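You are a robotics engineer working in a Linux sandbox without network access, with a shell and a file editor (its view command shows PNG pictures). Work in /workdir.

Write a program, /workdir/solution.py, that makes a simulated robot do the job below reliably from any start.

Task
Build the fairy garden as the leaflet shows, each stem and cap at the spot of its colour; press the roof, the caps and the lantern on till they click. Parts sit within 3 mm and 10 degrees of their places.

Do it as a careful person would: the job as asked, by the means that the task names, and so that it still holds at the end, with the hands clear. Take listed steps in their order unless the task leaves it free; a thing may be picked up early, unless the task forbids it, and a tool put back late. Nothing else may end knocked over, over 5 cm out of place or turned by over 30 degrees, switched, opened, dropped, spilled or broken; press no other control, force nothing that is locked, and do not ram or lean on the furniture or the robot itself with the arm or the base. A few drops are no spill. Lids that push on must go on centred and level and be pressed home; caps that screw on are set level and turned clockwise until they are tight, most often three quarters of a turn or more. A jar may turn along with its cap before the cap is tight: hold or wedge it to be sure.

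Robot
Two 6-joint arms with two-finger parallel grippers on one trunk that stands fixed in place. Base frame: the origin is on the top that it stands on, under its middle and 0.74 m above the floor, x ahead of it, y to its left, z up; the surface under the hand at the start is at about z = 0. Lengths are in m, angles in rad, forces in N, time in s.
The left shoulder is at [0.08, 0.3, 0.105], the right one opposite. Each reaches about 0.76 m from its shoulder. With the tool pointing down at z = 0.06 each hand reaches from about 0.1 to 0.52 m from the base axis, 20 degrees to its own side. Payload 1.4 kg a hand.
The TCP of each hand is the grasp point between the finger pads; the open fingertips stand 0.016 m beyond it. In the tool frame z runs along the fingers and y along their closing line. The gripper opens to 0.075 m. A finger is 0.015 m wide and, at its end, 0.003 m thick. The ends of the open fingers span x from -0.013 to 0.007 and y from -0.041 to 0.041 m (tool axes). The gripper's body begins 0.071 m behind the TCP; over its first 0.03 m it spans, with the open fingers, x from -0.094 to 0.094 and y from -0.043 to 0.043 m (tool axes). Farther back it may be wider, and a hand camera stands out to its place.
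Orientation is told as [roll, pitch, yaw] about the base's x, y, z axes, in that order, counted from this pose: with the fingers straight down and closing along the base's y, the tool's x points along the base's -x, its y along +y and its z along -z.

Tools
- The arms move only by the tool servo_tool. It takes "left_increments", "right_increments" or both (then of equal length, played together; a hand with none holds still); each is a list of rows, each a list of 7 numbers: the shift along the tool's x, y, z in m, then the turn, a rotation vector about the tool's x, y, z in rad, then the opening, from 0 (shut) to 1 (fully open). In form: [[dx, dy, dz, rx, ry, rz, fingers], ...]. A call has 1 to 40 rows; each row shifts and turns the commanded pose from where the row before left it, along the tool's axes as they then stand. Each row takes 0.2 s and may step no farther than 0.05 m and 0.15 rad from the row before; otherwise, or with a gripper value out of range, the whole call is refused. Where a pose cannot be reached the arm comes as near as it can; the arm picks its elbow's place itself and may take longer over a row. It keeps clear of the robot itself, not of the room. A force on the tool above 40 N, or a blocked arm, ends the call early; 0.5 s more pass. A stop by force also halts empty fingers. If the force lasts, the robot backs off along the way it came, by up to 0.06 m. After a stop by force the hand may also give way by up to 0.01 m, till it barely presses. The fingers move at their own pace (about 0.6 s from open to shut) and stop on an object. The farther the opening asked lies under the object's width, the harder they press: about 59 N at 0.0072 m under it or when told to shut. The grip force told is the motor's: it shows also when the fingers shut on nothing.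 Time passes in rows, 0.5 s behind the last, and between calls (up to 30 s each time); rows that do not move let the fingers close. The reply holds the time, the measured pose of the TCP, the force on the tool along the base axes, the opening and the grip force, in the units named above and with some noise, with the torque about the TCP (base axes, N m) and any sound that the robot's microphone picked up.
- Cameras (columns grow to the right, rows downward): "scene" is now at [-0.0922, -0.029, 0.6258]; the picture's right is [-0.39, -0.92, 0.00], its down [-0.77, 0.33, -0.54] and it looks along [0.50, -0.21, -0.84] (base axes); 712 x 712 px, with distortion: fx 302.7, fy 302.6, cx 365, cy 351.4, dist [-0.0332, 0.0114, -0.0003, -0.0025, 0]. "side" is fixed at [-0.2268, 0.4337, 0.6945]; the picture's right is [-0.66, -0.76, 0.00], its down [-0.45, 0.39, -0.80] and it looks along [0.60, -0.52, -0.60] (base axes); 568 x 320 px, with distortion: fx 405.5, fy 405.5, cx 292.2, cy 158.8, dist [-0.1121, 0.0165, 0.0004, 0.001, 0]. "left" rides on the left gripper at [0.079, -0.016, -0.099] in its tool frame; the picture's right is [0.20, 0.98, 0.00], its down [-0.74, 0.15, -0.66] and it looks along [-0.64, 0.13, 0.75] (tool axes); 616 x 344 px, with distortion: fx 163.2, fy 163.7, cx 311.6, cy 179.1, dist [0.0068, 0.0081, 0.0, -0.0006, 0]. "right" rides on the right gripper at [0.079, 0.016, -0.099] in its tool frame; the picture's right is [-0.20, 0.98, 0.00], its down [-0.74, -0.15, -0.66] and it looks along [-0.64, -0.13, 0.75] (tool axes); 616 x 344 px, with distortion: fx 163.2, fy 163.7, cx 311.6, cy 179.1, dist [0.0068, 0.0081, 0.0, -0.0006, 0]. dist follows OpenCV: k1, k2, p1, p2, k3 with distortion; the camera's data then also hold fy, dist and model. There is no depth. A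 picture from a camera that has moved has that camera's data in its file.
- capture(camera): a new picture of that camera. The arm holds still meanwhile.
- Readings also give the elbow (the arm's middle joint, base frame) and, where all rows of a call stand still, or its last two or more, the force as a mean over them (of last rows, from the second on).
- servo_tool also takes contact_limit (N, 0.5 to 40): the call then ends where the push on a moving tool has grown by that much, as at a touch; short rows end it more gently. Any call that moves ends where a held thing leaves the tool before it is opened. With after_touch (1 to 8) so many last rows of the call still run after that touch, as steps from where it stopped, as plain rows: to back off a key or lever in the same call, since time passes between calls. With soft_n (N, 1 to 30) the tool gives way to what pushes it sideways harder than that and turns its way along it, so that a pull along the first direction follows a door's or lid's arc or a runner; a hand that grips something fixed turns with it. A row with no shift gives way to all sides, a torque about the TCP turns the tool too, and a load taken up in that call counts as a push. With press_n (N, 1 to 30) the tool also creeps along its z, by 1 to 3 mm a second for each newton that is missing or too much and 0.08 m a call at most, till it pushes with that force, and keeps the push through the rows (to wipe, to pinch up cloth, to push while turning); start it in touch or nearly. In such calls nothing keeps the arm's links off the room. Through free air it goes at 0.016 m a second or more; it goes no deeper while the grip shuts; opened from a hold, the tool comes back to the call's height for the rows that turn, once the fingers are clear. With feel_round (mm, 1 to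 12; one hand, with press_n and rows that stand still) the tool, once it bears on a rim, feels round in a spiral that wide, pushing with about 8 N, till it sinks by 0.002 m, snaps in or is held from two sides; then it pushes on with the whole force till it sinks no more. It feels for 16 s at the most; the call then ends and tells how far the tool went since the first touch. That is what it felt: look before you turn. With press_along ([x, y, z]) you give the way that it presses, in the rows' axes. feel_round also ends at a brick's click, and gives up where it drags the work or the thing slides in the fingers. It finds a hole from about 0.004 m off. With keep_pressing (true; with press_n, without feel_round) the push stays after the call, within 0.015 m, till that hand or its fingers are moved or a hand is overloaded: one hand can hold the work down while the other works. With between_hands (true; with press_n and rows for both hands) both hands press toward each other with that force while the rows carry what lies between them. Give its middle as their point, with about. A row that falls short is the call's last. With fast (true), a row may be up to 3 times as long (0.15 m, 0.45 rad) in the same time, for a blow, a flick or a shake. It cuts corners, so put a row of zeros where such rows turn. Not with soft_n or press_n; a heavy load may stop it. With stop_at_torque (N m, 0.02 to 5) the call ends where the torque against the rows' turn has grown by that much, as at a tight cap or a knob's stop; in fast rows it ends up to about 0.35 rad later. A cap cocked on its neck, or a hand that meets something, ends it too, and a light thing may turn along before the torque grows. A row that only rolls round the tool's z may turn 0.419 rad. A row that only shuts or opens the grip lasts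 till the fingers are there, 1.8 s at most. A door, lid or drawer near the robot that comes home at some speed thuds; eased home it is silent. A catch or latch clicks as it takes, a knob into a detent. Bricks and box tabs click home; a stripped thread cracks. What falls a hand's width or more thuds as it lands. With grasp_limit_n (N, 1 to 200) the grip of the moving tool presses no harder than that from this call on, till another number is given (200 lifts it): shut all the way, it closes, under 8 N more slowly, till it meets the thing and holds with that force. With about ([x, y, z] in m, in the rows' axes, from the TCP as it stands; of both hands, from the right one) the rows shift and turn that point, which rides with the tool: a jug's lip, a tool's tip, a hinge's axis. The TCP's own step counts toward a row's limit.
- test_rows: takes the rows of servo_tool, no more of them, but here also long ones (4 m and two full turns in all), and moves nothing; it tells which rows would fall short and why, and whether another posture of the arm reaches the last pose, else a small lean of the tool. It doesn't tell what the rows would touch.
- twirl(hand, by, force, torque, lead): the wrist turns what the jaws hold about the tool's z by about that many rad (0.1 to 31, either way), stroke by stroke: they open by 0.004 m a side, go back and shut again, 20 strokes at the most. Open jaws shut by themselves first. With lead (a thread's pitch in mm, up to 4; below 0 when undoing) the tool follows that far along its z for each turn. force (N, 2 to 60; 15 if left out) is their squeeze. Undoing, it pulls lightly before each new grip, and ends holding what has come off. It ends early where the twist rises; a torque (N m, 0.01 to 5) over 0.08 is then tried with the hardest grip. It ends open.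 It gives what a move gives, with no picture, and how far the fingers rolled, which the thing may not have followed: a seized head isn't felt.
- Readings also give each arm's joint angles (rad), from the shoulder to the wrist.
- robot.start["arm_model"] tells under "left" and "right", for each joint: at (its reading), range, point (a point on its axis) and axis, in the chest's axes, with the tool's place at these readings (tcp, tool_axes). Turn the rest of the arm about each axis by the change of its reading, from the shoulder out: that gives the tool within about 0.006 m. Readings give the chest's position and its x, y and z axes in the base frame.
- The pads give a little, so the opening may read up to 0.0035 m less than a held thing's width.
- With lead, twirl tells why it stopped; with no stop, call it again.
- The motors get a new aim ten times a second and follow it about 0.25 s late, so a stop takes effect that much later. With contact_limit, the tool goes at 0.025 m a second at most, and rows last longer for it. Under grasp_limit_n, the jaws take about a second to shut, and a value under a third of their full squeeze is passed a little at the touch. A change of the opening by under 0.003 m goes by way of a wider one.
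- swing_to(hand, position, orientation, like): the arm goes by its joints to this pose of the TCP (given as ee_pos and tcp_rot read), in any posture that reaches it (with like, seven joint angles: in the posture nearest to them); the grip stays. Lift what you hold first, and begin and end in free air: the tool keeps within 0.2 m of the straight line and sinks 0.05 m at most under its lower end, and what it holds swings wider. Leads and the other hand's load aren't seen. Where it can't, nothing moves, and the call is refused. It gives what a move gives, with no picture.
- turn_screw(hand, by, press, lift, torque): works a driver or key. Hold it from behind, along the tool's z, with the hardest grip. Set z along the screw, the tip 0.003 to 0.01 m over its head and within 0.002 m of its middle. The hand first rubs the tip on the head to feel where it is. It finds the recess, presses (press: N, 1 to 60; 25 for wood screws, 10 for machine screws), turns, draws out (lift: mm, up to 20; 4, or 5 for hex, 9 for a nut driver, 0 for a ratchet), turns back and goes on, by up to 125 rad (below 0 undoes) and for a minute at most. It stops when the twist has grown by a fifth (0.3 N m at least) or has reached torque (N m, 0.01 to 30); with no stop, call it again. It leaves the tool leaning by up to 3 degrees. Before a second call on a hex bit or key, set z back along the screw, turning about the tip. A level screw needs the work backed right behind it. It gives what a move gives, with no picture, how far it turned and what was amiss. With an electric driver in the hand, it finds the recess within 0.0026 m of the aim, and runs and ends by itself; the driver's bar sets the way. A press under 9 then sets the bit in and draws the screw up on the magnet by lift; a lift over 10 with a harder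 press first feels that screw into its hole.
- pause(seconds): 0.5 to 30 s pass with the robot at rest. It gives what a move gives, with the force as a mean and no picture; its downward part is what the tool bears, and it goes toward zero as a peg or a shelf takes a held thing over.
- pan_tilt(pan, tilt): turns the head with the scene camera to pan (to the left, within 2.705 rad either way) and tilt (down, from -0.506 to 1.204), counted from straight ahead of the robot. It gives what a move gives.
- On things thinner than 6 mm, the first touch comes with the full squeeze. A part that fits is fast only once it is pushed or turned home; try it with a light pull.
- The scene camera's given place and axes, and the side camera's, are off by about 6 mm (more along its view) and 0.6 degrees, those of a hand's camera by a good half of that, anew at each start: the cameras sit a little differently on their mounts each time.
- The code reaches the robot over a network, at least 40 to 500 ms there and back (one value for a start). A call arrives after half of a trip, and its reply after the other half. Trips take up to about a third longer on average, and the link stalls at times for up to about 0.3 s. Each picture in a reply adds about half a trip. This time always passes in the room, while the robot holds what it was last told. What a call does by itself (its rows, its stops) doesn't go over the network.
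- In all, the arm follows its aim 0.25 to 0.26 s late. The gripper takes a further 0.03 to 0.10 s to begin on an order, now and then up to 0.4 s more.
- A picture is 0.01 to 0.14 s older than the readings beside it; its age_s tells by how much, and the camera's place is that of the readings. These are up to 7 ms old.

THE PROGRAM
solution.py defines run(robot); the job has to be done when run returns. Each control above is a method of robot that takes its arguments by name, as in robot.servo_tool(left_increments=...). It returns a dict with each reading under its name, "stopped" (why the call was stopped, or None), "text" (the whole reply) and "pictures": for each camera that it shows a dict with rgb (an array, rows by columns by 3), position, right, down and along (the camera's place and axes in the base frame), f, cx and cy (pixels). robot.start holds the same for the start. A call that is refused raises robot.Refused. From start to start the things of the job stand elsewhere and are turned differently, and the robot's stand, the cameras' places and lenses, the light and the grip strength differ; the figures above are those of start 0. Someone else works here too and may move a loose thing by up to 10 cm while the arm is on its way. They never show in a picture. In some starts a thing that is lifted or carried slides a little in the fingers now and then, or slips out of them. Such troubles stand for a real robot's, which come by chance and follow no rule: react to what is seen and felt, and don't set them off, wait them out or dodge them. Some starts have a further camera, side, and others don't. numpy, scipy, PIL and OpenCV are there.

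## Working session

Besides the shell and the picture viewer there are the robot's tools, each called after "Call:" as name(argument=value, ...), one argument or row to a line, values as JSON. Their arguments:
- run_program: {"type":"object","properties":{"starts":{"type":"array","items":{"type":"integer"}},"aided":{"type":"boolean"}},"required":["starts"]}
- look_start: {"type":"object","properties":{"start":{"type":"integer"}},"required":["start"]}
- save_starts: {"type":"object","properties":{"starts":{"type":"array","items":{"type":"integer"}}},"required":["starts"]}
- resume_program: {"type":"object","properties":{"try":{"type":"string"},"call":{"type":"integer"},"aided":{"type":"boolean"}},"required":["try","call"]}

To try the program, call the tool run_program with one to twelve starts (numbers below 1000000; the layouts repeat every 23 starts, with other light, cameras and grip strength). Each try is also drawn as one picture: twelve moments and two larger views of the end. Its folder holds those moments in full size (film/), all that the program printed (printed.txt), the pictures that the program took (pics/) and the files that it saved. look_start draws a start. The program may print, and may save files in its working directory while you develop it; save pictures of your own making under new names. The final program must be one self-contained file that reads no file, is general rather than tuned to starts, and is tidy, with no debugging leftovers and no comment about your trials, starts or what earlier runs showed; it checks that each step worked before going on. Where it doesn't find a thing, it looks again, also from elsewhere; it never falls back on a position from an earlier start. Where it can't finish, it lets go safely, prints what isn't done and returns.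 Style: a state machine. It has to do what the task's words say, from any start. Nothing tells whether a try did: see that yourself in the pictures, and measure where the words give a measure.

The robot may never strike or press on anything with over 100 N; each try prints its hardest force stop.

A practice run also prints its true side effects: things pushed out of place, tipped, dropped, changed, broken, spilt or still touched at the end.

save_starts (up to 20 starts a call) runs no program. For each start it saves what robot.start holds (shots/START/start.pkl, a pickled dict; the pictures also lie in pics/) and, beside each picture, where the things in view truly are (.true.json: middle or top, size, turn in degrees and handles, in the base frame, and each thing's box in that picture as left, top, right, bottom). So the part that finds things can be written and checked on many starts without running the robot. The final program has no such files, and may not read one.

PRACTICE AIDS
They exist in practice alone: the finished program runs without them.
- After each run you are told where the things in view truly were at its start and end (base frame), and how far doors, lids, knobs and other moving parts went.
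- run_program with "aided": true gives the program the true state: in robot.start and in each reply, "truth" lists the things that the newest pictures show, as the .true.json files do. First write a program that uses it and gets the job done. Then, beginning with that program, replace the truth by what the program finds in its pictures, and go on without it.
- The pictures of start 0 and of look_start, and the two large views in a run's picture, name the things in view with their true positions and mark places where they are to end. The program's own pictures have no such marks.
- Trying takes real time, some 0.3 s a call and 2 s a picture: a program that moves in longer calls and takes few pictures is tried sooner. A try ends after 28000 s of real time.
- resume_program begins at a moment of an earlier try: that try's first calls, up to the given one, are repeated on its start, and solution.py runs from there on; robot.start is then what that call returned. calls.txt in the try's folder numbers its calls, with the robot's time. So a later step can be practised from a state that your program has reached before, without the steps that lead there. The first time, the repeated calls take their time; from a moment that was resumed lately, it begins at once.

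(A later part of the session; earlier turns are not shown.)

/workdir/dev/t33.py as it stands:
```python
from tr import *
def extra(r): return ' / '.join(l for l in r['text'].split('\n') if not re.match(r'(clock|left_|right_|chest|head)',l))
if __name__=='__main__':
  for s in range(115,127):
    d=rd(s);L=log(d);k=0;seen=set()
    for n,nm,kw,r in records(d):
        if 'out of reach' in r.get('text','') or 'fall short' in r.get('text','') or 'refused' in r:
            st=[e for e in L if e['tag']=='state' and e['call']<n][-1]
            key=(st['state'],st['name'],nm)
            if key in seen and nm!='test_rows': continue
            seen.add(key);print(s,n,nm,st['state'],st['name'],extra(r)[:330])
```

View /workdir/runs/038_start282/film.png

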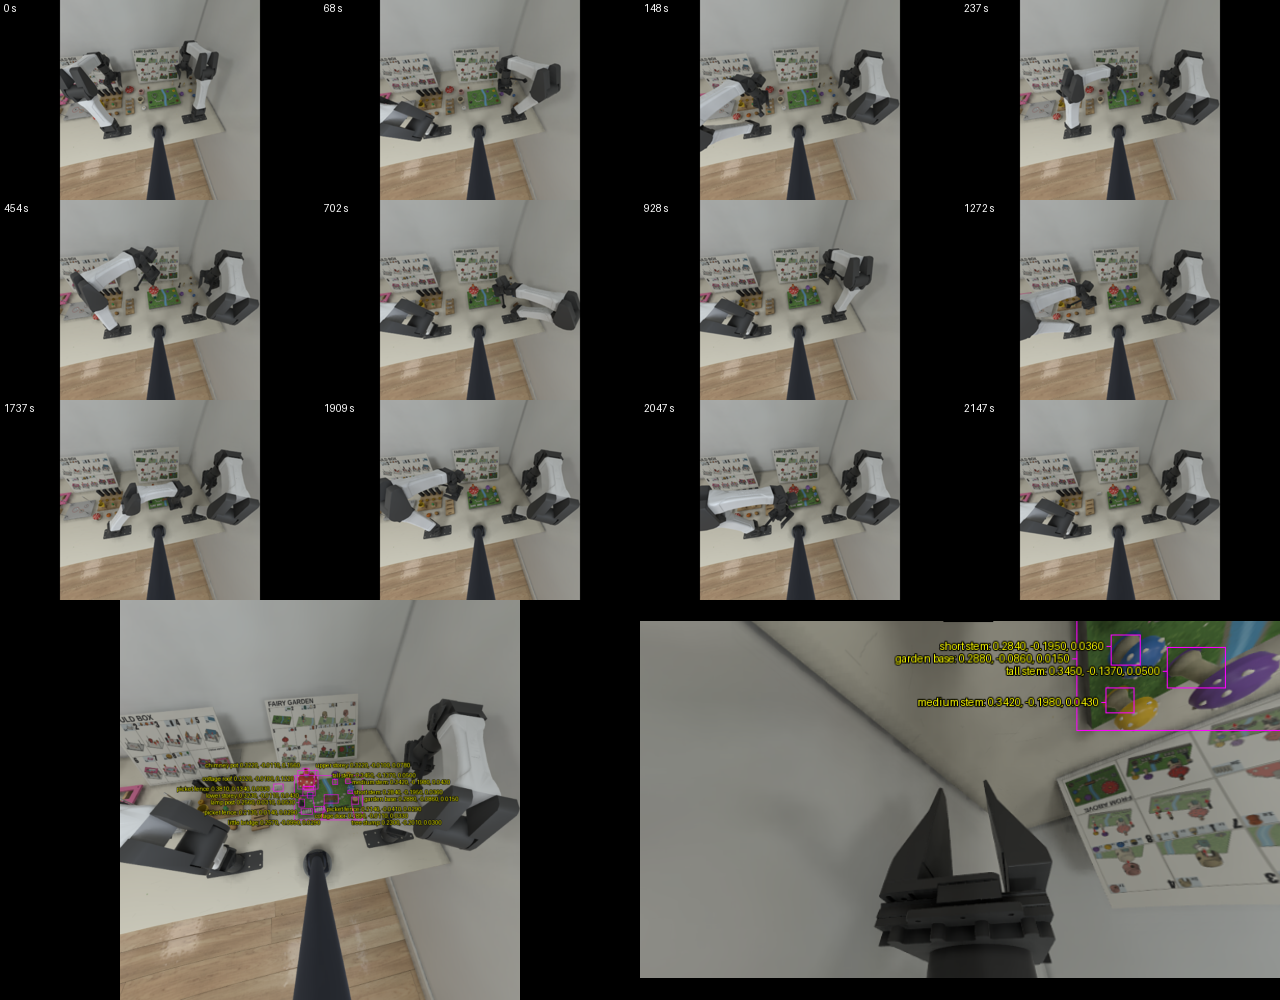

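View /workdir/dev/a.png

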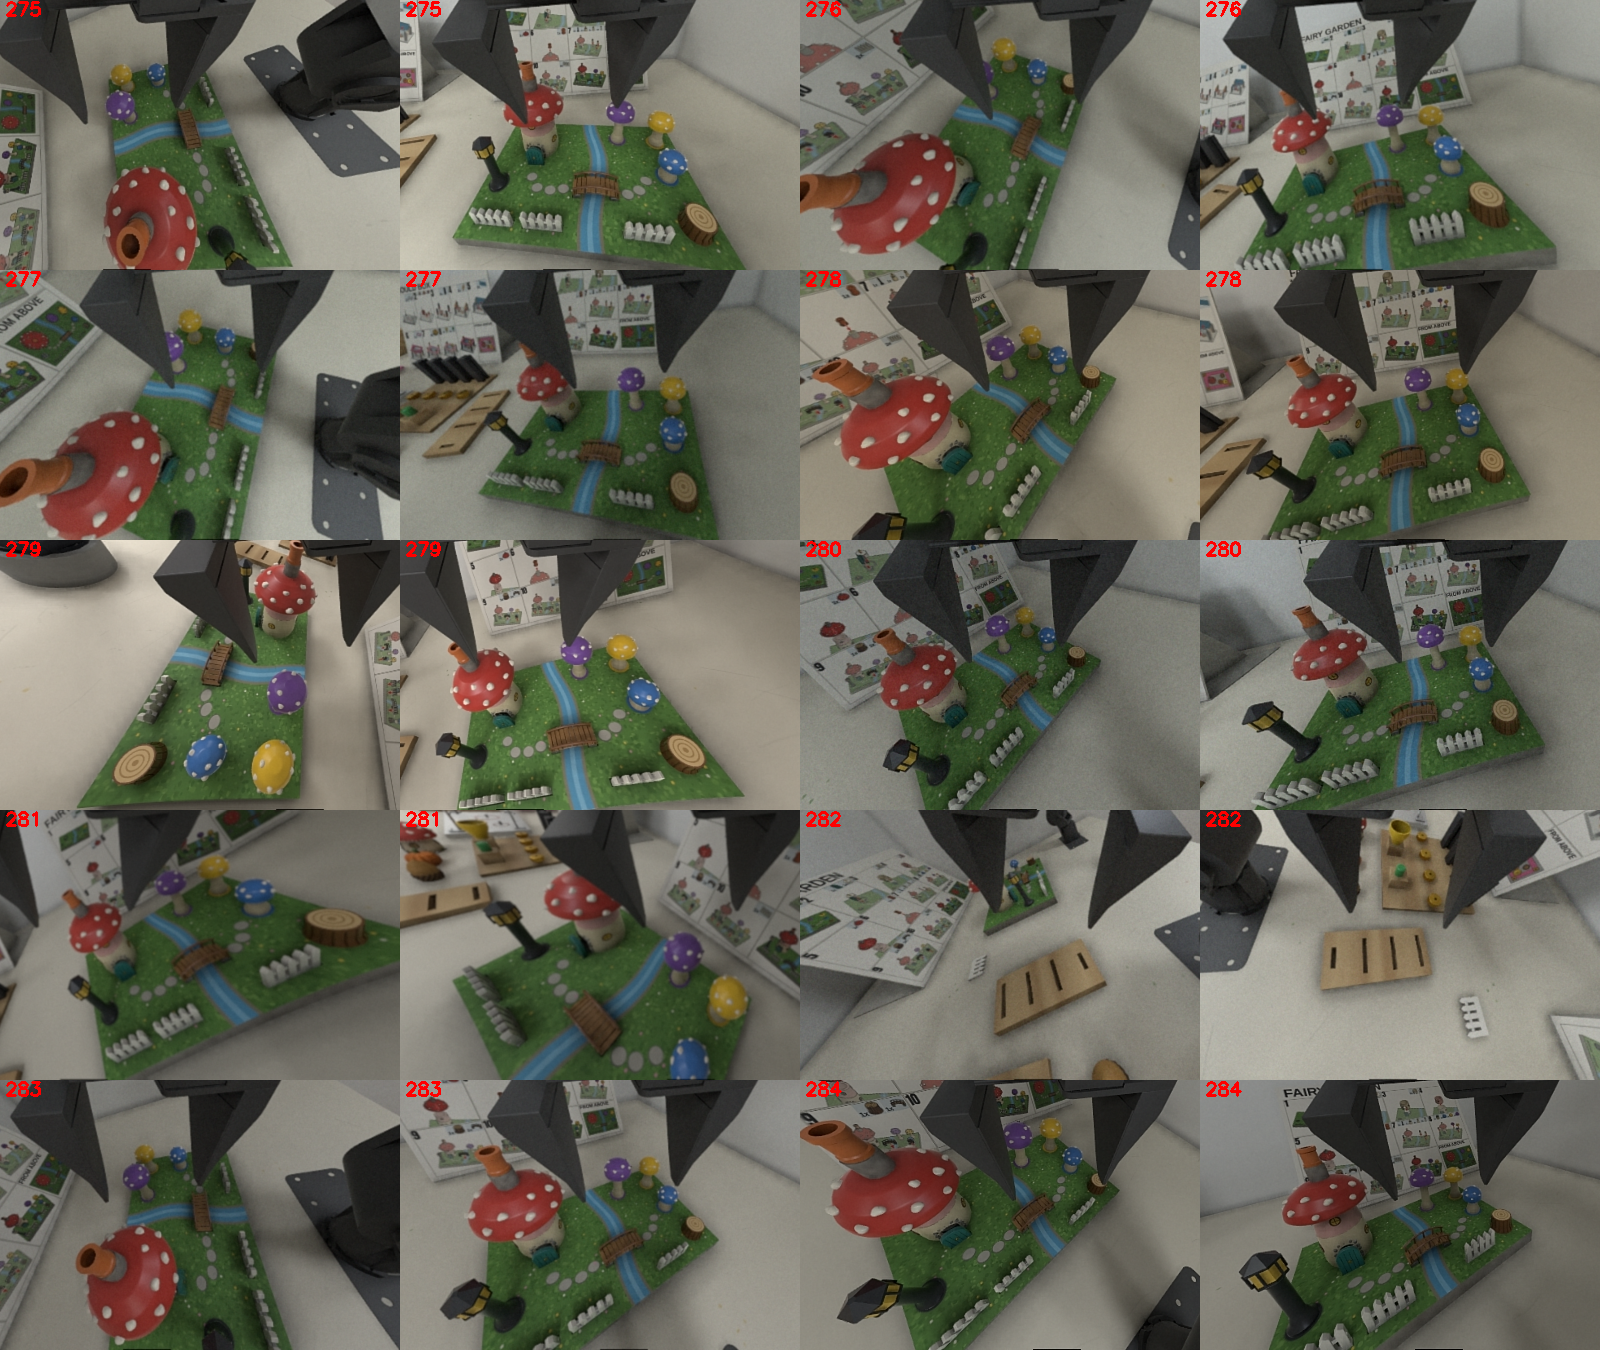

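```bash
cd /workdir && sed -n 1,360p src/70_job.py
```

```text
# ---------------------------------------------------------------- the job

HOVER = 0.0035
MOST_MISSES = 22
MOST_ATTEMPTS = 9


class Job:
    """The state machine: each state is a method that returns the next one."""

    def __init__(self, robot):
        self.robot = robot
        self.table = Table()
        self.arms = [Arm(robot, "right"), Arm(robot, "left")]
        self.views, self.head, self.surveyed, self.setbacks, self.draws = [], None, False, 0, 0
        self.part = self.grip = self.spot = self.held = self.mouth = self.board = None

    # ------------------------------------------------------------ moving

    def solids(self, arm, without=()):
        other, = (each for each in self.arms if each is not arm)
        middles, radii = other.body.balls(other.q, other.opening)
        balls = [Solid(shift(*middle), 0, 0, radius, radius, -radius)
                 for middle, radius in zip(middles[0], radii + 0.015) if radius > 0.033]
        return self.table.known(without) + self.table.clutter + balls

    def travel(self, arm, goal):
        """Takes the arm, with what it holds, to a posture, high over all that stands about."""
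        load, without = None, []
        if self.held is not None:
            points = apply(self.held, self.part.cloud)
            points = points[np.unique((points / 0.012).round(), axis=0, return_index=True)[1]]
            load, without = np.c_[points, np.full(len(points), 0.004)], [self.part]
        solids = self.solids(arm, without) + [Solid(shift(), 2, 2, 0, HEADROOM - 0.012)]
        way = None
        if arm.chain.margin(goal) > 0.025:
            way = arm.body.route(arm.q, goal, solids, max(arm.opening, arm.grip), load, 0.014 if arm.calibrated else 0.025)
        if way is None:
            raise Trouble("no free way")
        path = []
        for a, b in zip([arm.q] + way, way):
            path += path[-1:] + arm.sweep(a, b)
        arm.follow(path)

    def tuck(self, arm, swings=np.arange(-1.1, 0.5, 0.1)):
        """Folds an arm and swings it to the first of these angles where it has room."""
        postures = np.array([(swing, -0.5, 1.95, 1.35, np.pi / 2, 0) for swing in swings])
        self.travel(arm, postures[arm.body.room(postures, self.solids(arm), FULL_OPENING, enough=0.03).round(3).argmax()])

    def go_down(self, berth, tool, above=0.0):
        """Lowers the hand along a berth's way."""
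        arm = self.arm
        middle = shift(z=berth.lift) @ tool
        arm.follow(arm.line(middle))
        arm.settle(middle, leeway(np.clip(berth.room / MM / 2, 1, 3), 5, 2, 2), rounds=2)
        arm.follow(arm.line(shift(z=above) @ tool, 0.006))

    def go_up(self, berth):
        arm = self.arm
        low = arm.tool(arm.q)
        clear, middle, high = shift(z=0.009) @ low, shift(z=berth.lift) @ low, berth.way(low)[2]
        path = arm.line(clear, 0.004) + arm.line(middle, 0.008, clear)
        arm.follow(path + (list(np.linspace(path[-1], high, 5)[1:]) if arm.chain.margin(high) > 0 else []))

    def lift_out(self):
        """Lifts the hand, with what it holds, over all that stands about."""
        arm = self.arm
        lowest = apply(arm.tool(), FINGERTIPS if self.held is None else apply(self.held, self.part.cloud))[:, 2].min()
        if lowest < 0.2:
            arm.follow(arm.rise(max(HEADROOM - lowest, 0.015), 0.008))

    # ------------------------------------------------------------ looking

    def overview(self, picture=None):
        """A view from the head, with what the arms hide marked in it."""
        view = View(picture or self.robot.capture(camera="scene")["pictures"]["scene"])
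        if self.head is not None:
            view.pose = self.head
        for arm in self.arms:
            middles, radii = arm.body.balls(arm.q, arm.opening)
            middles, radii = np.r_[middles[0], arm.chain.points[:2]], np.r_[radii, 0.05, 0.055]
            for middle, radius in zip(apply(inverse(view.pose), middles), radii + 0.01):
                cv2.circle(view.bare, np.int32(view.pixels(middle)), int(view.focal[0] * radius / max(middle[2], 0.1)), 0.1, -1)
        view.hide([])
        return view

    def place_room(self):
        """Folds the arm away and notes where the wall and the leaflet are. Returns the view from the head that shows them."""
        self.tuck(self.arm)
        table, view = self.table, self.overview()
        if self.arm.calibrated:
            table.register(view)
            self.head = view.pose
        else:
            table.find_board(view)
        table.place_wall([view])
        table.place_leaflet(view)
        return view

    def postures(self, arm, places):
        """Free postures with the fingers at these places, turned at random."""
        turns = arm.body.random.uniform((-0.3, -0.7, -1.7), (0.3, 0.25, 1.7), (len(places), 3))
        swings = np.arctan2(places[:, 1] - arm.chain.foot[1], places[:, 0] - arm.chain.foot[0])
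        q = arm.solve(np.array([flat(*place[:2], swing, place[2]) @ tool_pose(0, roll, pitch) @ flat(0, 0, spin)
                                for place, swing, (roll, pitch, spin) in zip(places, swings, turns)]))
        q = q[arm.chain.margin(q) > 0.06]
        return q[arm.body.room(q, self.solids(arm), FULL_OPENING) > 0.025]

    def best_views(self, cells, count):
        """Postures from which the hand camera sees these places well."""
        arm = self.arm
        places = arm.body.random.choice(cells, 1200) + arm.body.random.uniform((-0.15, -0.15, 0.1), (0.1, 0.15, 0.2), (1200, 3))
        q = self.postures(arm, places)
        points = carry(inverse(arm.chain.camera(q)), cells)
        values = sample(arm.lens.free, arm.lens.pixels(points)) * np.clip((0.45 - norm(points)) / 0.2, 0, 1)
        eyes, need, chosen = arm.chain.camera(q)[:, :3, 3], np.ones(len(cells)), []
        for _ in range(count):
            chosen.append((values @ need).argmax())
            need *= 1 - 0.7 * values[chosen[-1]]
            values *= np.minimum(norm(eyes - eyes[chosen[-1]]) / 0.1, 1)[:, None]
        return sorted(q[chosen], key=lambda posture: posture[0])

    def look(self, posture, learn=False):
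        """Takes a picture from a posture; with `learn`, it improves the arm's calibration."""
        arm, table = self.arm, self.table
        arm.grip = FULL_OPENING
        self.travel(arm, posture)
        view = arm.picture()
        board = table.sight(view, 0.04) if learn else None
        if board is None and not arm.calibrated:
            board = table.sight(view, 0.12)
        if board is not None:
            seen, spell = inverse(board) @ view.pose, arm.sightings[-1][3] if arm.sightings else 0
            if arm.sightings and norm(between(table.board, board)[:2]) > 0.012 + 0.03 / len(arm.sightings):
                spell += 1
                table.move_board(board)
            arm.sightings.append((view.q, view.lag, seen, spell))
            arm.chain.calibrate(arm.sightings, table.board)
            arm.hand = inverse(arm.chain.mount @ step(arm.chain.errors[21:]))
            board = levelled(arm.chain.camera(view.q, view.lag) @ inverse(seen))
            if self.surveyed:
                arm.chain.frame = table.board @ inverse(board) @ arm.chain.frame
            else:
                table.board = board
            view.pose = arm.chain.camera(view.q, view.lag)
        return view

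    def look_round(self, learn=False):
        """Views of the whole table round the garden base."""
        board = self.table.board
        x, y = np.mgrid[0.08:0.6:0.03, -0.38:0.39:0.03].reshape(2, -1)
        cells = np.c_[x, y + board[1, 3], 0 * x]
        cells = cells[(abs(apply(inverse(board), cells)[:, :2]) > BOARD_HALF * MM).any(1)]
        return [self.look(posture, learn) for posture in self.best_views(cells, 7)]

    def sight_board(self):
        """A new view; notes the garden base as it lies to the hand just now."""
        table, before, view = self.table, self.table.board, self.arm.picture()
        if self.held is not None:
            self.part.pose = view.pose @ self.arm.hand @ self.held
        board = table.sight(view)
        if board is None:
            board = table.sight(view, 0.12)
            if board is not None:
                table.move_board(board)
                board = table.sight(view)
        LOG("sight", board=board, old=table.board)  #dev
        if board is None:
            raise Trouble("the garden base is out of sight")
        table.move_board(board)
        self.board = board
        if self.held is not None and norm(between(before, board)[:2]) > 0.012:
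            raise Shifted("the garden base has moved")
        return view

    def fit_held(self, view, spread, slacks=(2, 1, 1, 0, 0, 0)):
        """The held part's pose in the fingers as a view shows it, if it may be off by `spread`, and how well it fits."""
        part, tool = self.part, view.pose @ self.arm.hand
        self.table.unhide(view, part)
        T, quality = fit_shape([view], part.shape, tool @ self.held, spread_about(self.grip.pinch, spread), slacks,
                               floor=self.table.floor(tool @ self.held))
        LOG("measure", name=part.name, quality=quality / part.usual_fit, old=tool @ self.held, T=T, tool=tool, pinch=self.grip.pinch, loose=len(slacks) > 6)  #dev
        return inverse(tool) @ T, quality / part.usual_fit

    def in_hand(self):
        """How unsure a part's pose in the fingers is: the pads square it and set it in their middle."""
        return sigmas(1.8, 0.3, 0.9, 0.2, 0.1, 2 if self.part.period == 360 and not self.part.flat_sided else 0.05)

    def check_held(self, view):
        """Measures the held part again, and makes sure that it hasn't slid or tipped far in the fingers."""
        near, quality = self.fit_held(view, self.in_hand())
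        far, best = self.fit_held(view, sigmas(5, 0.3, 5, 0.2, 15, 0.05), (5, 4, 3, 3, 2, 2, 1, 1, 0, 0))
        slide = between(near @ self.grip.pinch, far @ self.grip.pinch)
        self.held = far if best > quality + 0.14 else near
        if max(best, quality) < 0.1:
            raise Trouble("it isn't held as it should be")
        if self.held is far and (norm(slide[:3]) > 0.005 or norm(slide[3:]) > 0.09):
            raise Trouble("it has slid in the fingers")

    def sits(self, part, view):
        """Whether a view shows a part in its place in the garden."""
        self.table.unhide(view, part)
        seat = self.board @ part.seat
        T, quality = fit_shape([view], part.shape, seat, sigmas(3, 3, 0, 0.3, 0.3, 3 * bool(part.period)),
                               (2, 1, 1, 0, 0), floor=self.table.floor(part.pose))
        LOG("verify", name=part.name, quality=quality / part.usual_fit, T=T, old=seat, clicked=self.arm.clicked, worth=self.table.worth(view, part, seat), pinch=self.grip and self.grip.pinch)  #dev
        return quality > 0.35 * part.usual_fit and norm(between(seat, T)[:3]) < 0.005

    def leans(self, part, view):
        """Whether a view shows a thin part tipped against the side of its slot."""
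        self.table.unhide(view, part)
        seat, pivot = self.board @ part.seat, shift(z=SLOT_DEPTH * MM / 2)
        spread = spread_about(pivot, sigmas(1.2, 0.7, 0, 5, 0, 0.4))
        guesses = [seat @ pivot @ pose(rot([angle, 0, 0])) @ inverse(pivot) for angle in np.radians([-10, 0, 10])]
        T, _ = best_fit(fit_shape([view], part.shape, guess, spread, (3, 2, 1, 1, 0), LAWN * MM) for guess in guesses)
        LOG("lean", name=part.name, angle=np.degrees(between(seat, T)[3]))  #dev
        return abs(between(seat, T)[3]) > np.radians(4.5)

    def missing(self, parts, count):
        """Looks at seated parts from several sides; returns those that no good view shows in their places."""
        table, verdicts = self.table, {part: [] for part in parts}
        for posture in self.best_views(np.array([apply(part.pose, part.middle) for part in parts]), count):
            self.travel(self.arm, posture)
            try:
                view = self.sight_board()
            except Trouble:
                continue
            for part in parts:
                table.unhide(view, part)
                if table.worth(view, part, part.pose) > 0.3:
                    verdicts[part].append(self.sits(part, view))
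        return [part for part in parts if len(verdicts[part]) > 1 and not any(verdicts[part])]

    # ------------------------------------------------------------ planning

    def best_grip(self, part, start, goal, rolls, costs=0.0, without=(), slant=0.0):
        """The best grip of either arm that takes a part from a pose to a goal, or None."""
        best, without = None, [part, *without]
        for arm in self.arms:
            solids = self.solids(arm, without) if arm is self.arm else self.table.known(without) + self.table.clutter
            for grip in find_grips(arm, part, start, goal, rolls, costs + np.zeros(len(rolls)), solids, slant):
                grip.score -= 4 * (not arm.calibrated) + (arm is not self.arm)
                grip.score -= 6 * sum(grip.likeness(old) for old in part.failures if old)
                if best is None or grip.score > best.score:
                    best = grip
        return best

    def last_grip(self, part, start):
        """The best grip that takes a part from a pose to its place in the garden, or None."""
        return self.best_grip(part, start, self.table.board @ part.goal, part.rolls)

    def righting_grip(self, part, start, spot, without=(), slant=0.0):
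        """The best grip that leaves a part standing on a spot of the table, or at least nearer to that, or None."""
        tipped, turns = tipping(start), np.radians(ALL_ROUND)
        ways = [(turn, np.copysign(rest + lean, tipped), lean, spin) for turn in turns
                for rest, lean in part.leans if rest + lean < max(abs(tipped) - 0.1, 0.01)
                for spin in (turns[::3] if tipped > 3.1 and not part.flat_sided else [0])]
        rolls = np.array([flat(0, 0, turn) @ part.tipped(angle) @ flat(0, 0, spin) for turn, angle, _, spin in ways])
        costs = [3 * abs(wrap(turn, np.radians(part.period or 15))) + 10 * (abs(angle) + lean) for turn, angle, lean, _ in ways]
        return self.best_grip(part, start, spot, rolls, costs, without, slant)

    def shifting(self, part, spots, without, slant):
        """The spot and grip that lay a fallen part down again so that it can be righted there; a cap, level on its dome."""
        rolls = np.array([flat(0, 0, turn) @ part.resting(tipping(part.pose)) for turn in np.radians(ALL_ROUND[::2])])
        for spot in spots:
            grip = self.best_grip(part, part.pose, spot, rolls, 0, without, slant)
            if grip and not part.domed:
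                onwards = [self.righting_grip(part, spot @ roll, spot) for roll in rolls]
                costs = [-onward.score if onward else np.inf for onward in onwards]
                grip = self.best_grip(part, part.pose, spot, rolls, costs, without, slant)
            if grip:
                return spot, grip
        return None, None

    def propping(self, part, spots, without, slant):
        """No grip turns a cap all the way over: the spot and grip that first stand it on its rim, against the garden base."""
        spins, ways = np.array([flat(0, 0, spin) for spin in np.radians(ALL_ROUND)]), [(-np.inf, None, None)]
        for side in self.table.side_spots(part):
            for propped in map(part.propped, np.radians([100, 110, 120])):
                grip = self.best_grip(part, part.pose, side, propped @ spins, 0, without, slant)
                onward = grip and next(filter(None, (self.righting_grip(part, side @ propped, spot) for spot in spots[:3])), None)
                if onward:
                    ways.append((grip.score + onward.score, side, grip))
        return max(ways, key=lambda way: way[0])[1:]

    def stopover(self, part, without=()):
        """A free spot where a part is easier to take, and the grip that takes it there."""
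        spots, best = [flat(*place, yaw_of(self.table.board)) for place in self.table.free_spots(part)[:8]], (-np.inf, None, None)
        for slant in (0, 0.25, -0.25, 0.45, -0.45):
            for number, spot in enumerate(spots):
                grip = self.righting_grip(part, part.pose, spot, without, slant)
                onward = grip and self.last_grip(part, levelled(spot @ grip.roll))
                if onward or grip and not part.stands():
                    best = max(best, (grip.score + (onward.score if onward else -20), spot, grip), key=lambda each: each[0])
                if best[0] > -20 - 5 * number:
                    return best[1:]
            if best[1] is None and not part.stands():
                for detour in (self.propping, self.shifting) if part.domed else (self.shifting,):
                    spot, grip = detour(part, spots, without, slant)
                    if grip:
                        return spot, grip
        return best[1:]

    def goal(self, board):
        """The pose to which the part is being brought."""
        return (board @ self.part.goal if self.spot is None else self.spot) @ self.grip.roll

    # ------------------------------------------------------------ states

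    def find_room(self):
        table, view = self.table, self.overview(self.robot.start["pictures"]["scene"])
        for pan in (-0.5, 0.0, -1.0, 0.6):
            if table.find_board(view):
                break
            self.robot.pan_tilt(pan=pan, tilt=1.0)
            view = self.overview()
        if table.board is None:
            return self.report
        table.take_as_crowded()
        table.place_wall([view])
        self.tuck(self.arms[1], [-1.0])
        self.place_room()
        return self.calibrate

    def calibrate(self):
        arm = self.arm
        extent = np.array([0.22, 0.11, 0.05] if self.surveyed else [0.12, 0.07, 0.035])
        places = arm.body.random.uniform(-extent, extent, (int(10000 * extent[0]), 3)) + (0.095 + extent[2]) * UP
        q = self.postures(arm, apply(self.table.board, places))
        cameras = inverse(arm.chain.camera(q)) @ self.table.board
        points = carry(cameras, BOARD_EDGES[0][::9])
        shown = (sample(arm.lens.free, arm.lens.pixels(points)) * (norm(points) < 0.35)).mean(1)
        chosen, q = [q[shown.argmax()]], q[shown >= max(np.median(shown), 0.6 * shown.max())]
        for _ in range(6):
            chosen.append(q[norm((q[:, None] - chosen) * [1, 1, 1, 1, 1, 0.5]).min(1).argmax()])
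        self.views = [self.look(posture, learn=True) for posture in chosen[:1] + sorted(chosen[1:], key=lambda each: each[5])]
        if len(arm.sightings) < 5:
            raise Trouble("the garden base is out of sight")
        arm.calibrated = True
        return self.choose if self.surveyed else self.survey

    def survey(self):
        arm, table = self.arm, self.table
        self.place_room()
        self.views += self.look_round(learn=True)
        for view in self.views:
            view.pose = arm.chain.camera(view.q, view.lag)
        overviews = [self.overview(), self.place_room()]
        overviews[0].pose = self.head
        table.place_wall(self.views, refine=True)
        LOG("wall", T=table.fixtures["wall"].pose if "wall" in table.fixtures else None)  #dev
        table.find_parts(self.views + overviews)
        self.views, self.surveyed = [], True
        return self.draw_board

    def draw_board(self):
        """Slides the garden base away if it lies too near the arm."""
```

```bash
cd /workdir && sed -n 360,700p src/70_job.py
```

```text
        """Slides the garden base away if it lies too near the arm."""
        arm, start, away = self.arm, self.table.board @ HANDLE.goal, self.table.board_shift(self.arm.chain.foot)
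        if away is None or self.draws == 3:
            return self.choose
        grips = find_grips(arm, HANDLE, start, shift(*away) @ start, HANDLE.rolls, np.zeros(1), self.solids(arm))
        if not grips:
            raise Trouble("no way to slide the garden base")
        grip = max(grips, key=lambda each: each.score)
        arm.grip, self.draws = grip.width + 0.009, self.draws + 1
        self.travel(arm, grip.pick.way(start @ grip.hold)[2])
        self.sight_board()
        tool = self.board @ HANDLE.goal @ grip.hold
        self.go_down(grip.pick, tool, HOVER)
        arm.settle(shift(*-HOVER * arm.arc(PAD)[0]) @ tool @ shift(-0.002), leeway(1.2, 2, 1, 2), PAD)
        arm.dip(HOVER + HANDLE.lead + 0.002, PAD)
        arm.set_grip(0)
        if abs(arm.opening - grip.width) < 0.005:
            arm.haul(away)
        arm.set_grip(grip.width + 0.009)
        self.go_up(grip.place)
        self.sight_board()
        return self.draw_board

    def choose(self):
        for parts in self.table.steps:
            waiting = [part for part in parts if not part.done() and len(part.failures) + part.moves < MOST_ATTEMPTS
                       and (part.after is None or part.after.seat is not None)]
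            if waiting:
                self.part, self.grip, self.setbacks = min(waiting, key=lambda part: len(part.failures)), None, 0
                return self.seek if self.part.pose is None else self.straighten if self.part.askew else self.plan
        self.part = self.grip = None
        return self.inspect

    def seek(self):
        table = self.table
        places = [part.last_place for part in table.parts if part.pose is None and part.last_place is not None]
        if self.part.racked and table.rack is not None:
            places.append(table.rack[:3, 3])
        if places:
            ring = np.pad(np.r_[0.04 * circle(6), 0.1 * circle(12)], ((0, 0), (0, 1)))
            views = [self.look(posture) for posture in self.best_views(np.concatenate([ring + place for place in places]), 3)]
            table.find_parts(views + [self.overview()], everywhere=False)
        if self.part.pose is None:
            views = self.look_round()
            self.tuck(self.arm)
            table.find_parts(views + [self.overview()])
        if self.part.pose is None:
            self.part.moves += 2
            raise Trouble("not found")
        return self.plan

    def plan(self):
        part = self.part
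        self.spot, self.grip = None, self.last_grip(part, part.pose) if part.stands() or part.racked else None
        if self.grip is None:
            self.spot, self.grip = self.stopover(part)
        return self.make_room if self.grip is None else self.get_ready

    def make_room(self):
        """Moves the nearest loose part away, if it is such parts that keep the fingers off."""
        part = self.part
        away = {other: norm(other.pose[:3, 3] - part.pose[:3, 3]) - other.radius for other in self.table.parts
                if other is not part and other.pose is not None and other.seat is None}
        near = sorted((other for other in away if away[other] < 0.11), key=away.get)
        if part.failures and self.stopover(part, near)[1]:
            for other in near:
                self.spot, self.grip = self.stopover(other)
                if self.grip:
                    self.part, part.moves = other, part.moves + 1
                    return self.get_ready
        if part.failures:
            part.doubt()
        raise Trouble("no way to grip it")

    def get_ready(self):
        LOG("grip", name=self.part.name, score=self.grip.score, hold=self.grip.hold, side=self.grip.arm.side, spot=self.spot, rooms=(self.grip.pick.room, self.grip.place.room), roll=self.grip.roll, start=self.part.pose)  #dev
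        if self.grip.arm is not self.arm:
            self.tuck(self.arm)
            self.arm = self.grip.arm
        return self.approach if self.arm.calibrated else self.calibrate

    def approach(self):
        part, table, grip, arm = self.part, self.table, self.grip, self.arm
        arm.grip = grip.pick.opening
        self.travel(arm, grip.pick.way(part.pose @ grip.onset)[2])
        before, view = part.pose, arm.picture()
        if not table.review(view, part):
            part.moves += 0.5
            return self.seek if part.moves < MOST_ATTEMPTS else self.choose
        table.match_stance(part, view)
        LOG("above", name=part.name, T=part.pose, old=before)  #dev
        if part.domed and tilt_of(before) > 2.4 and before[:3, 2] @ part.pose[:3, 2] > 0.88:
            # The slant of a cap on its dome shows poorly, and the pads square it anyway.
            part.pose = shift(*apply(part.pose, part.middle) - apply(before, part.middle)) @ before
        change = between(before, part.pose)
        if norm(change[:3]) > 0.008 or norm(change[3:]) > 0.15:
            part.moves += 0.5
            return self.plan if part.moves < MOST_ATTEMPTS else self.choose
        return self.grasp

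    def grasp(self):
        part, grip, arm = self.part, self.grip, self.arm
        tool = part.pose @ grip.onset
        self.go_down(grip.pick, tool, 0.001)
        if arm.tool()[2, 3] - tool[2, 3] > 0.009:
            raise Trouble("something is in the fingers' way")
        if arm.settle(tool, leeway(1.2, 1, 0.7, 1.2), PAD, 3) > 1.8 and arm.settle(tool, leeway(2.2, 1.8, 1.3, 2.2), PAD) > 1.6:
            raise Trouble("the fingers don't get round it")
        arm.set_grip(0)
        LOG("grasp", name=part.name, old=tool, tool=arm.tool(), opening=arm.opening)  #dev
        if not -0.006 < arm.opening - grip.width < 0.004 or arm.opening < 0.001:
            if part.failures or not part.stands():
                part.doubt()
            raise Trouble("not gripped")
        view = arm.picture()
        tool, pinch = view.pose @ arm.hand, part.pose @ grip.pinch
        squared = between(pinch, tool @ inverse(grip.hold) @ grip.pinch) * [0, 1, 0, 1, 0, part.flat_sided or part.period == 60]
        self.held = inverse(tool) @ pinch @ step(squared) @ inverse(grip.pinch)
        self.held, _ = self.fit_held(view, self.in_hand())
        self.go_up(grip.pick)
        return self.carry

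    def carry(self):
        part, grip, arm = self.part, self.grip, self.arm
        self.travel(arm, grip.place.way(self.goal(self.table.board) @ inverse(self.held))[2])
        if self.spot is not None:
            return self.set_down
        view = self.sight_board()
        self.check_held(view)
        self.mouth, arm.clicked = Mouth(part, unit(part.pose[:3, 3] - view.pose[:3, 3]) @ self.board[:3, :3]), False
        self.go_down(grip.place, self.goal(self.board) @ inverse(self.held), part.lead + HOVER + 0.001)
        return self.align

    def hover(self, rounds):
        """Holds the part so that the shoulder will lower it onto the likeliest place of its peg, ring or slot."""
        part, arm, foot = self.part, self.arm, self.held[:3, 3]
        way, turn = arm.arc(foot)
        slant = np.eye(6)
        slant[:2, 2] = way[:2]
        weights = leeway(0.55 * part.play / MM, 1.5, 1, 0.5 if part.flat_sided else 2) @ slant
        touching = arm.line(self.goal(self.board @ shift(*self.mouth.aim + part.lead * UP)) @ inverse(self.held))[-1]
        return arm.settle(arm.tool(touching - HOVER * turn), weights, foot, rounds)

    def offset(self):
        """Where the held part seems to be from its goal, in the garden base's axes."""
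        return (inverse(self.board @ self.part.goal) @ self.arm.tool() @ self.held)[:3, 3]

    def height(self):
        """How far the held part is over its goal."""
        return self.offset()[2] - self.mouth.aim[2]

    def align(self):
        self.hover(2)
        view = self.sight_board()
        if self.mouth.misses == 0:
            self.held, _ = self.fit_held(view, self.in_hand() / 100)
        self.hover(4)
        return self.probe

    def probe(self):
        part, arm, foot = self.part, self.arm, self.held[:3, 3]
        depth = np.clip(7 / (arm.chain.STIFFNESS @ arm.arc(foot)[1] ** 2), 0.004, 0.0065)
        landing = self.offset() + (self.height() - part.lead) * arm.arc(foot)[0] @ self.board[:3, :3]  #dev
        for _ in range(2):
            arm.dip(max(self.height() - part.lead, 0) + depth, foot)
            sunk = part.lead - self.height()
            LOG("probe", name=part.name, sunk=sunk, n=self.mouth.misses, landing=landing, at=self.offset(), force=arm.force, aim=self.mouth.aim, part=inverse(self.board) @ arm.tool() @ self.held, pinch=self.grip.pinch)  #dev
            if sunk > 0.0045 or arm.clicked:
                return self.press
            if sunk < 0.0015:
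                break
        self.sight_board()
        chance = self.mouth.touched(self.offset(), False)
        LOG("touch", at=self.offset(), chance=chance, lead=part.lead)  #dev
        if chance > 0.35:
            return self.press
        self.mouth.aim_anew()
        return self.back_off

    def back_off(self):
        arm = self.arm
        lift = self.part.lead + HOVER + 0.001 - self.height()
        arm.follow(arm.rise(lift, 0.004) if lift > 0.008 else [arm.q - lift * arm.arc(self.held[:3, 3])[1]])
        if self.mouth.misses >= MOST_MISSES:
            raise Trouble("it doesn't go in")
        return self.align

    def press(self):
        part, arm = self.part, self.arm
        if self.height() > 0.0015 and not arm.clicked:
            arm.follow(arm.line(shift(z=-self.height()) @ arm.tool(arm.q), 0.003))
        for force in (7, 12, 18, 25) if part.clicks else (5, 10):
            if arm.clicked or force > 12 and self.height() > 0.003 or force == 10 and self.height() < 0.0005:
                break
            arm.push(force, self.held[:3, 3])
            LOG("press", name=part.name, asked=force, force=arm.force, at=self.offset(), clicked=arm.clicked)  #dev
        arm.relax()
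        if arm.clicked:
            return self.release
        self.held, _ = self.fit_held(self.sight_board(), self.in_hand() / 4)
        chance = self.mouth.touched(self.offset(), True)
        LOG("seated", at=self.offset(), chance=chance)  #dev
        if chance > 0.5 and not part.clicks:
            return self.release
        self.mouth.aim_anew(aside=0.1 < chance < 0.5)
        return self.back_off

    def set_down(self):
        arm, tool = self.arm, self.goal(self.table.board) @ inverse(self.held)
        self.go_down(self.grip.place, tool, HOVER)
        arm.settle(shift(z=HOVER) @ tool, leeway(4, 2, 1, 4), PAD)
        arm.dip(arm.tool()[2, 3] - tool[2, 3] + 0.003, PAD)
        return self.release

    def release(self):
        part, table, arm = self.part, self.table, self.arm
        if self.spot is None:
            part.pose, part.seat = self.goal(table.board), part.goal @ self.grip.roll
        else:
            part.pose, part.moves, tilt = levelled(arm.tool() @ self.held), part.moves + 0.5, tilt_of(self.grip.roll)
            if part.on_dome(self.grip.roll) and tilt < 3:
                part.pose, part.sureness = self.spot @ part.propped(tilt), 0.3
            elif tilt > 0.1:
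                part.lose()
        self.held = None
        arm.set_grip(self.grip.place.opening)
        self.go_up(self.grip.place)
        return self.verify if self.spot is None else self.choose

    def verify(self):
        part, view = self.part, self.sight_board()
        part.askew = part.racked and self.leans(part, view)
        if not self.sits(part, view) and self.missing([part], 3):
            part.lose()
            raise Trouble("it isn't in its place")
        return self.choose

    def straighten(self):
        """Narrows the fingers round a part that leans in its slot, so that it falls back upright."""
        part, arm, seat = self.part, self.arm, self.table.board @ self.part.seat
        grips = [grip for grip in find_grips(arm, part, seat, seat, part.rolls[:1], np.zeros(1), self.solids(arm, [part]))
                 if grip.width < 0.006 and grip.pick.opening > 2 * GAPS[0]]
        if not grips:
            raise Trouble("no way to set it upright")
        grip = max(grips, key=lambda each: each.score)
        arm.grip, part.moves = grip.pick.opening, part.moves + 1
        self.travel(arm, grip.pick.way(seat @ grip.hold)[2])
        self.sight_board()
        tool = self.board @ part.seat @ grip.hold
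        self.go_down(grip.pick, tool, 0.001)
        if arm.settle(tool, leeway(0.7, 2, 1.5, 2), PAD) < 2:
            arm.set_grip(grip.width + 0.002)
            arm.set_grip(grip.pick.opening)
        self.go_up(grip.pick)
        return self.verify

    def recover(self):
        """After a trouble: lifts the hand out, and goes on by what it still holds."""
        part, arm = self.part, self.arm
        if self.held is not None:
            arm.set_grip(0)
            if arm.opening < 0.001:
                part.pose, self.held = arm.tool() @ self.held, None
                part.lose()
        if self.held is None and arm.grip == 0:
            arm.set_grip(min(arm.opening + 0.012, FULL_OPENING))
        self.lift_out()
        return self.find_room if not self.surveyed else self.choose if self.held is None else self.put_aside

    def follow_board(self):
        self.lift_out()
        return self.carry

    def put_aside(self):
        part, grip, solids = self.part, self.grip, self.solids(self.arm, [self.part])
        turns = np.radians(ALL_ROUND)
        for place in self.table.free_spots(part)[self.setbacks - 1:]:
            spots = np.array([flat(*place, yaw_of(self.table.board) + turn) for turn in turns])
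            reach = Reach(self.arm, spots @ grip.roll @ inverse(self.held), grip.width, grip.place.lift, 0, solids)
            best = np.argmax(reach.score - abs(wrap(turns)))
            if np.isfinite(reach.score[best]):
                self.spot, grip.place = spots[best], reach.berth(best)
                return self.carry
        return self.let_go

    def let_go(self):
        """The last resort: lowers the held part on the spot till it bears on something, and opens the fingers."""
        part, arm = self.part, self.arm
        for _ in range(40):
            before = arm.tool()[2, 3]
            arm.dip(0.006, PAD)
            if before - arm.tool()[2, 3] < 0.003:
                break
        part.pose, self.held = arm.tool() @ self.held, None
        part.lose()
        return self.recover

    def inspect(self):
        self.arm.grip = FULL_OPENING
        seated = [part for part in self.table.parts if part.seat is not None]
        gone = self.missing(seated, 4) if seated and not self.setbacks else []
        for part in gone:
            part.lose()
            part.failures.append(None)
        return self.choose if gone else self.finish

    def finish(self):
        self.tuck(self.arm)
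        return self.report

    def report(self):
        left = [part.name for part in self.table.parts if not part.done()]
        print("not done: " + ", ".join(left) if left else "the garden is built")

    def after_trouble(self, trouble):
        """The state that follows one that has failed."""
        LOG("trouble", text=str(trouble))  #dev
        print(f"{self.part.name if self.part else 'garden'}: {trouble}")
        self.setbacks += 1
        if self.part:
            self.part.failures.append(self.grip)
        if self.setbacks > 7:
            return self.report
        if self.setbacks > 4 and self.held is not None:
            return self.let_go
        return self.follow_board if isinstance(trouble, Shifted) else self.recover


def run(robot):
    job = Job(robot)
    state = job.find_room
    while state:
        LOG("state", state=state.__name__, name=job.part and job.part.name)  #dev
        try:
            state = state()
        except (Trouble, robot.Refused, ValueError) as trouble:
            if isinstance(trouble, ValueError): import traceback; print(traceback.format_exc()[-400:])  #dev
            state = job.after_trouble(trouble)
```

```bash
cd /workdir && sed -n 560,760p runs/038_start282/calls.txt | cut -c1-170; cat dev/calls.py | head -30
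```

```text
560 1083.5 s servo_tool
561 1083.9 s capture
562 1087.6 s servo_tool
563 1090.6 s servo_tool
564 1092.9 s servo_tool
565 1094.1 s swing_to
566 1096.4 s servo_tool
567 1098.5 s servo_tool
568 1100.4 s servo_tool
569 1103.9 s servo_tool
570 1111.5 s servo_tool
571 1111.9 s capture
572 1113.2 s swing_to
573 1115.7 s servo_tool
574 1117.9 s servo_tool
575 1120.0 s servo_tool
576 1122.1 s servo_tool
577 1124.1 s servo_tool
578 1126.0 s servo_tool
579 1126.4 s capture
580 1130.0 s servo_tool
581 1131.2 s swing_to
582 1134.9 s servo_tool
583 1135.3 s capture
584 1137.7 s servo_tool
585 1139.6 s servo_tool
586 1141.7 s servo_tool
587 1143.8 s servo_tool
588 1144.1 s capture
589 1146.4 s servo_tool
590 1147.5 s swing_to
591 1149.6 s servo_tool
592 1151.7 s servo_tool
593 1153.9 s servo_tool
594 1156.0 s servo_tool
595 1156.4 s capture
596 1158.2 s servo_tool
597 1160.4 s servo_tool
598 1162.4 s servo_tool
599 1162.9 s capture
600 1164.3 s swing_to
601 1166.5 s servo_tool
602 1168.5 s servo_tool
603 1170.0 s servo_tool
604 1171.6 s servo_tool
605 1172.9 s servo_tool
606 1173.3 s capture
607 1175.4 s servo_tool
608 1178.8 s servo_tool
609 1179.2 s capture
610 1184.5 s servo_tool
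611 1190.8 s servo_tool
612 1191.2 s capture
613 1192.7 s swing_to
614 1195.1 s servo_tool
615 1197.6 s servo_tool
616 1199.7 s servo_tool
617 1201.8 s servo_tool
618 1203.6 s servo_tool
619 1204.0 s capture
620 1207.5 s servo_tool
621 1208.7 s swing_to
622 1212.1 s servo_tool
623 1212.5 s capture
624 1214.9 s servo_tool
625 1217.0 s servo_tool
626 1219.1 s servo_tool
627 1221.2 s servo_tool
628 1221.6 s capture
629 1223.9 s servo_tool
630 1225.0 s swing_to
631 1227.2 s servo_tool
632 1229.3 s servo_tool
633 1231.4 s servo_tool
634 1233.6 s servo_tool
635 1235.7 s servo_tool
636 1236.1 s capture
637 1238.0 s servo_tool
638 1240.1 s servo_tool
639 1240.5 s capture
640 1242.0 s swing_to
641 1244.1 s servo_tool
642 1246.2 s servo_tool
643 1248.3 s servo_tool
644 1250.4 s servo_tool
645 1252.5 s servo_tool
646 1254.0 s servo_tool
647 1255.3 s servo_tool
648 1255.6 s capture
649 1258.0 s servo_tool
650 1259.0 s swing_to
651 1262.5 s servo_tool
652 1262.9 s capture
653 1266.7 s servo_tool
654 1267.0 s capture
655 1269.7 s servo_tool
656 1272.1 s servo_tool
657 1274.2 s servo_tool
658 1275.3 s swing_to
659 1277.4 s servo_tool
660 1279.6 s servo_tool
661 1281.5 s servo_tool
662 1281.9 s capture
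663 1285.4 s servo_tool
664 1289.0 s servo_tool
665 1289.5 s capture
666 1290.8 s swing_to
667 1292.8 s servo_tool
668 1294.9 s servo_tool
669 1297.1 s servo_tool
670 1299.2 s servo_tool
671 1299.6 s capture
672 1302.0 s servo_tool
673 1304.0 s servo_tool
674 1306.2 s servo_tool
675 1307.3 s swing_to
676 1309.4 s servo_tool
677 1311.5 s servo_tool
678 1313.6 s servo_tool
679 1314.0 s capture
680 1315.9 s servo_tool
681 1318.0 s servo_tool
682 1320.1 s servo_tool
683 1320.5 s capture
684 1322.8 s servo_tool
685 1323.9 s swing_to
686 1326.0 s servo_tool
687 1328.0 s servo_tool
688 1330.1 s servo_tool
689 1331.6 s servo_tool
690 1332.9 s servo_tool
691 1333.3 s capture
692 1335.9 s servo_tool
693 1339.1 s servo_tool
694 1339.5 s capture
695 1341.2 s swing_to
696 1346.5 s servo_tool
697 1347.0 s capture
698 1349.6 s servo_tool
699 1352.1 s servo_tool
700 1354.2 s servo_tool
701 1355.3 s swing_to
702 1357.4 s servo_tool
703 1359.5 s servo_tool
704 1361.4 s servo_tool
705 1361.9 s capture
706 1365.6 s servo_tool
707 1372.8 s servo_tool
708 1373.2 s capture
709 1374.6 s swing_to
710 1377.0 s servo_tool
711 1379.0 s servo_tool
712 1381.1 s servo_tool
713 1383.2 s servo_tool
714 1383.6 s capture
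715 1386.0 s servo_tool
716 1388.1 s servo_tool
717 1390.2 s servo_tool
718 1392.3 s servo_tool
719 1392.7 s capture
720 1394.0 s swing_to
721 1395.8 s servo_tool
722 1397.9 s servo_tool
723 1400.0 s servo_tool
724 1400.4 s capture
725 1402.9 s servo_tool
726 1405.0 s servo_tool
727 1407.2 s servo_tool
728 1409.2 s servo_tool
729 1411.3 s servo_tool
730 1411.7 s capture
731 1413.0 s swing_to
732 1414.7 s servo_tool
733 1416.8 s servo_tool
734 1418.9 s servo_tool
735 1419.3 s capture
736 1421.6 s servo_tool
737 1422.0 s capture
738 1423.9 s servo_tool
739 1426.0 s servo_tool
740 1428.0 s servo_tool
741 1428.4 s capture
742 1430.7 s servo_tool
743 1431.8 s swing_to
744 1433.8 s servo_tool
745 1435.9 s servo_tool
746 1438.0 s servo_tool
747 1440.2 s servo_tool
748 1440.6 s capture
749 1442.5 s servo_tool
750 1444.6 s servo_tool
751 1446.7 s servo_tool
752 1447.1 s capture
753 1448.4 s swing_to
754 1450.5 s servo_tool
755 1452.6 s servo_tool
756 1454.9 s servo_tool
757 1457.0 s servo_tool
758 1459.1 s servo_tool
759 1459.6 s capture
760 1461.5 s servo_tool
from t33 import *
def calls(s,a,b,side='right'):
    d=rd(s);T,ch=trace(d,side);L=log(d)
    for c in T:
        if a<=c['n']<=b:
            st=[e for e in L if e['tag']=='state' and e['call']<c['n']][-1]['state'];tg=[e for e in L if e['call']==c['n'] and e['tag'] in('nudge','follow')]
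            print(c['n'],st,len(c['aims']),tg and tg[0]['tag'][0],tg and (tg[0]['e']*1000).round().astype(int),'q',c['q'].round(2),np.round(c['r'][side+'_ee_pos'],3),c['r'][side+'_contact_force'],c['r'][side+'_opening'],re.sub(r'(right|left) joints allow[^/]*','',extra(c['r']))[:60])
if __name__=='__main__': calls(sys.argv[1],int(sys.argv[2]),int(sys.argv[3]),*sys.argv[4:])
```

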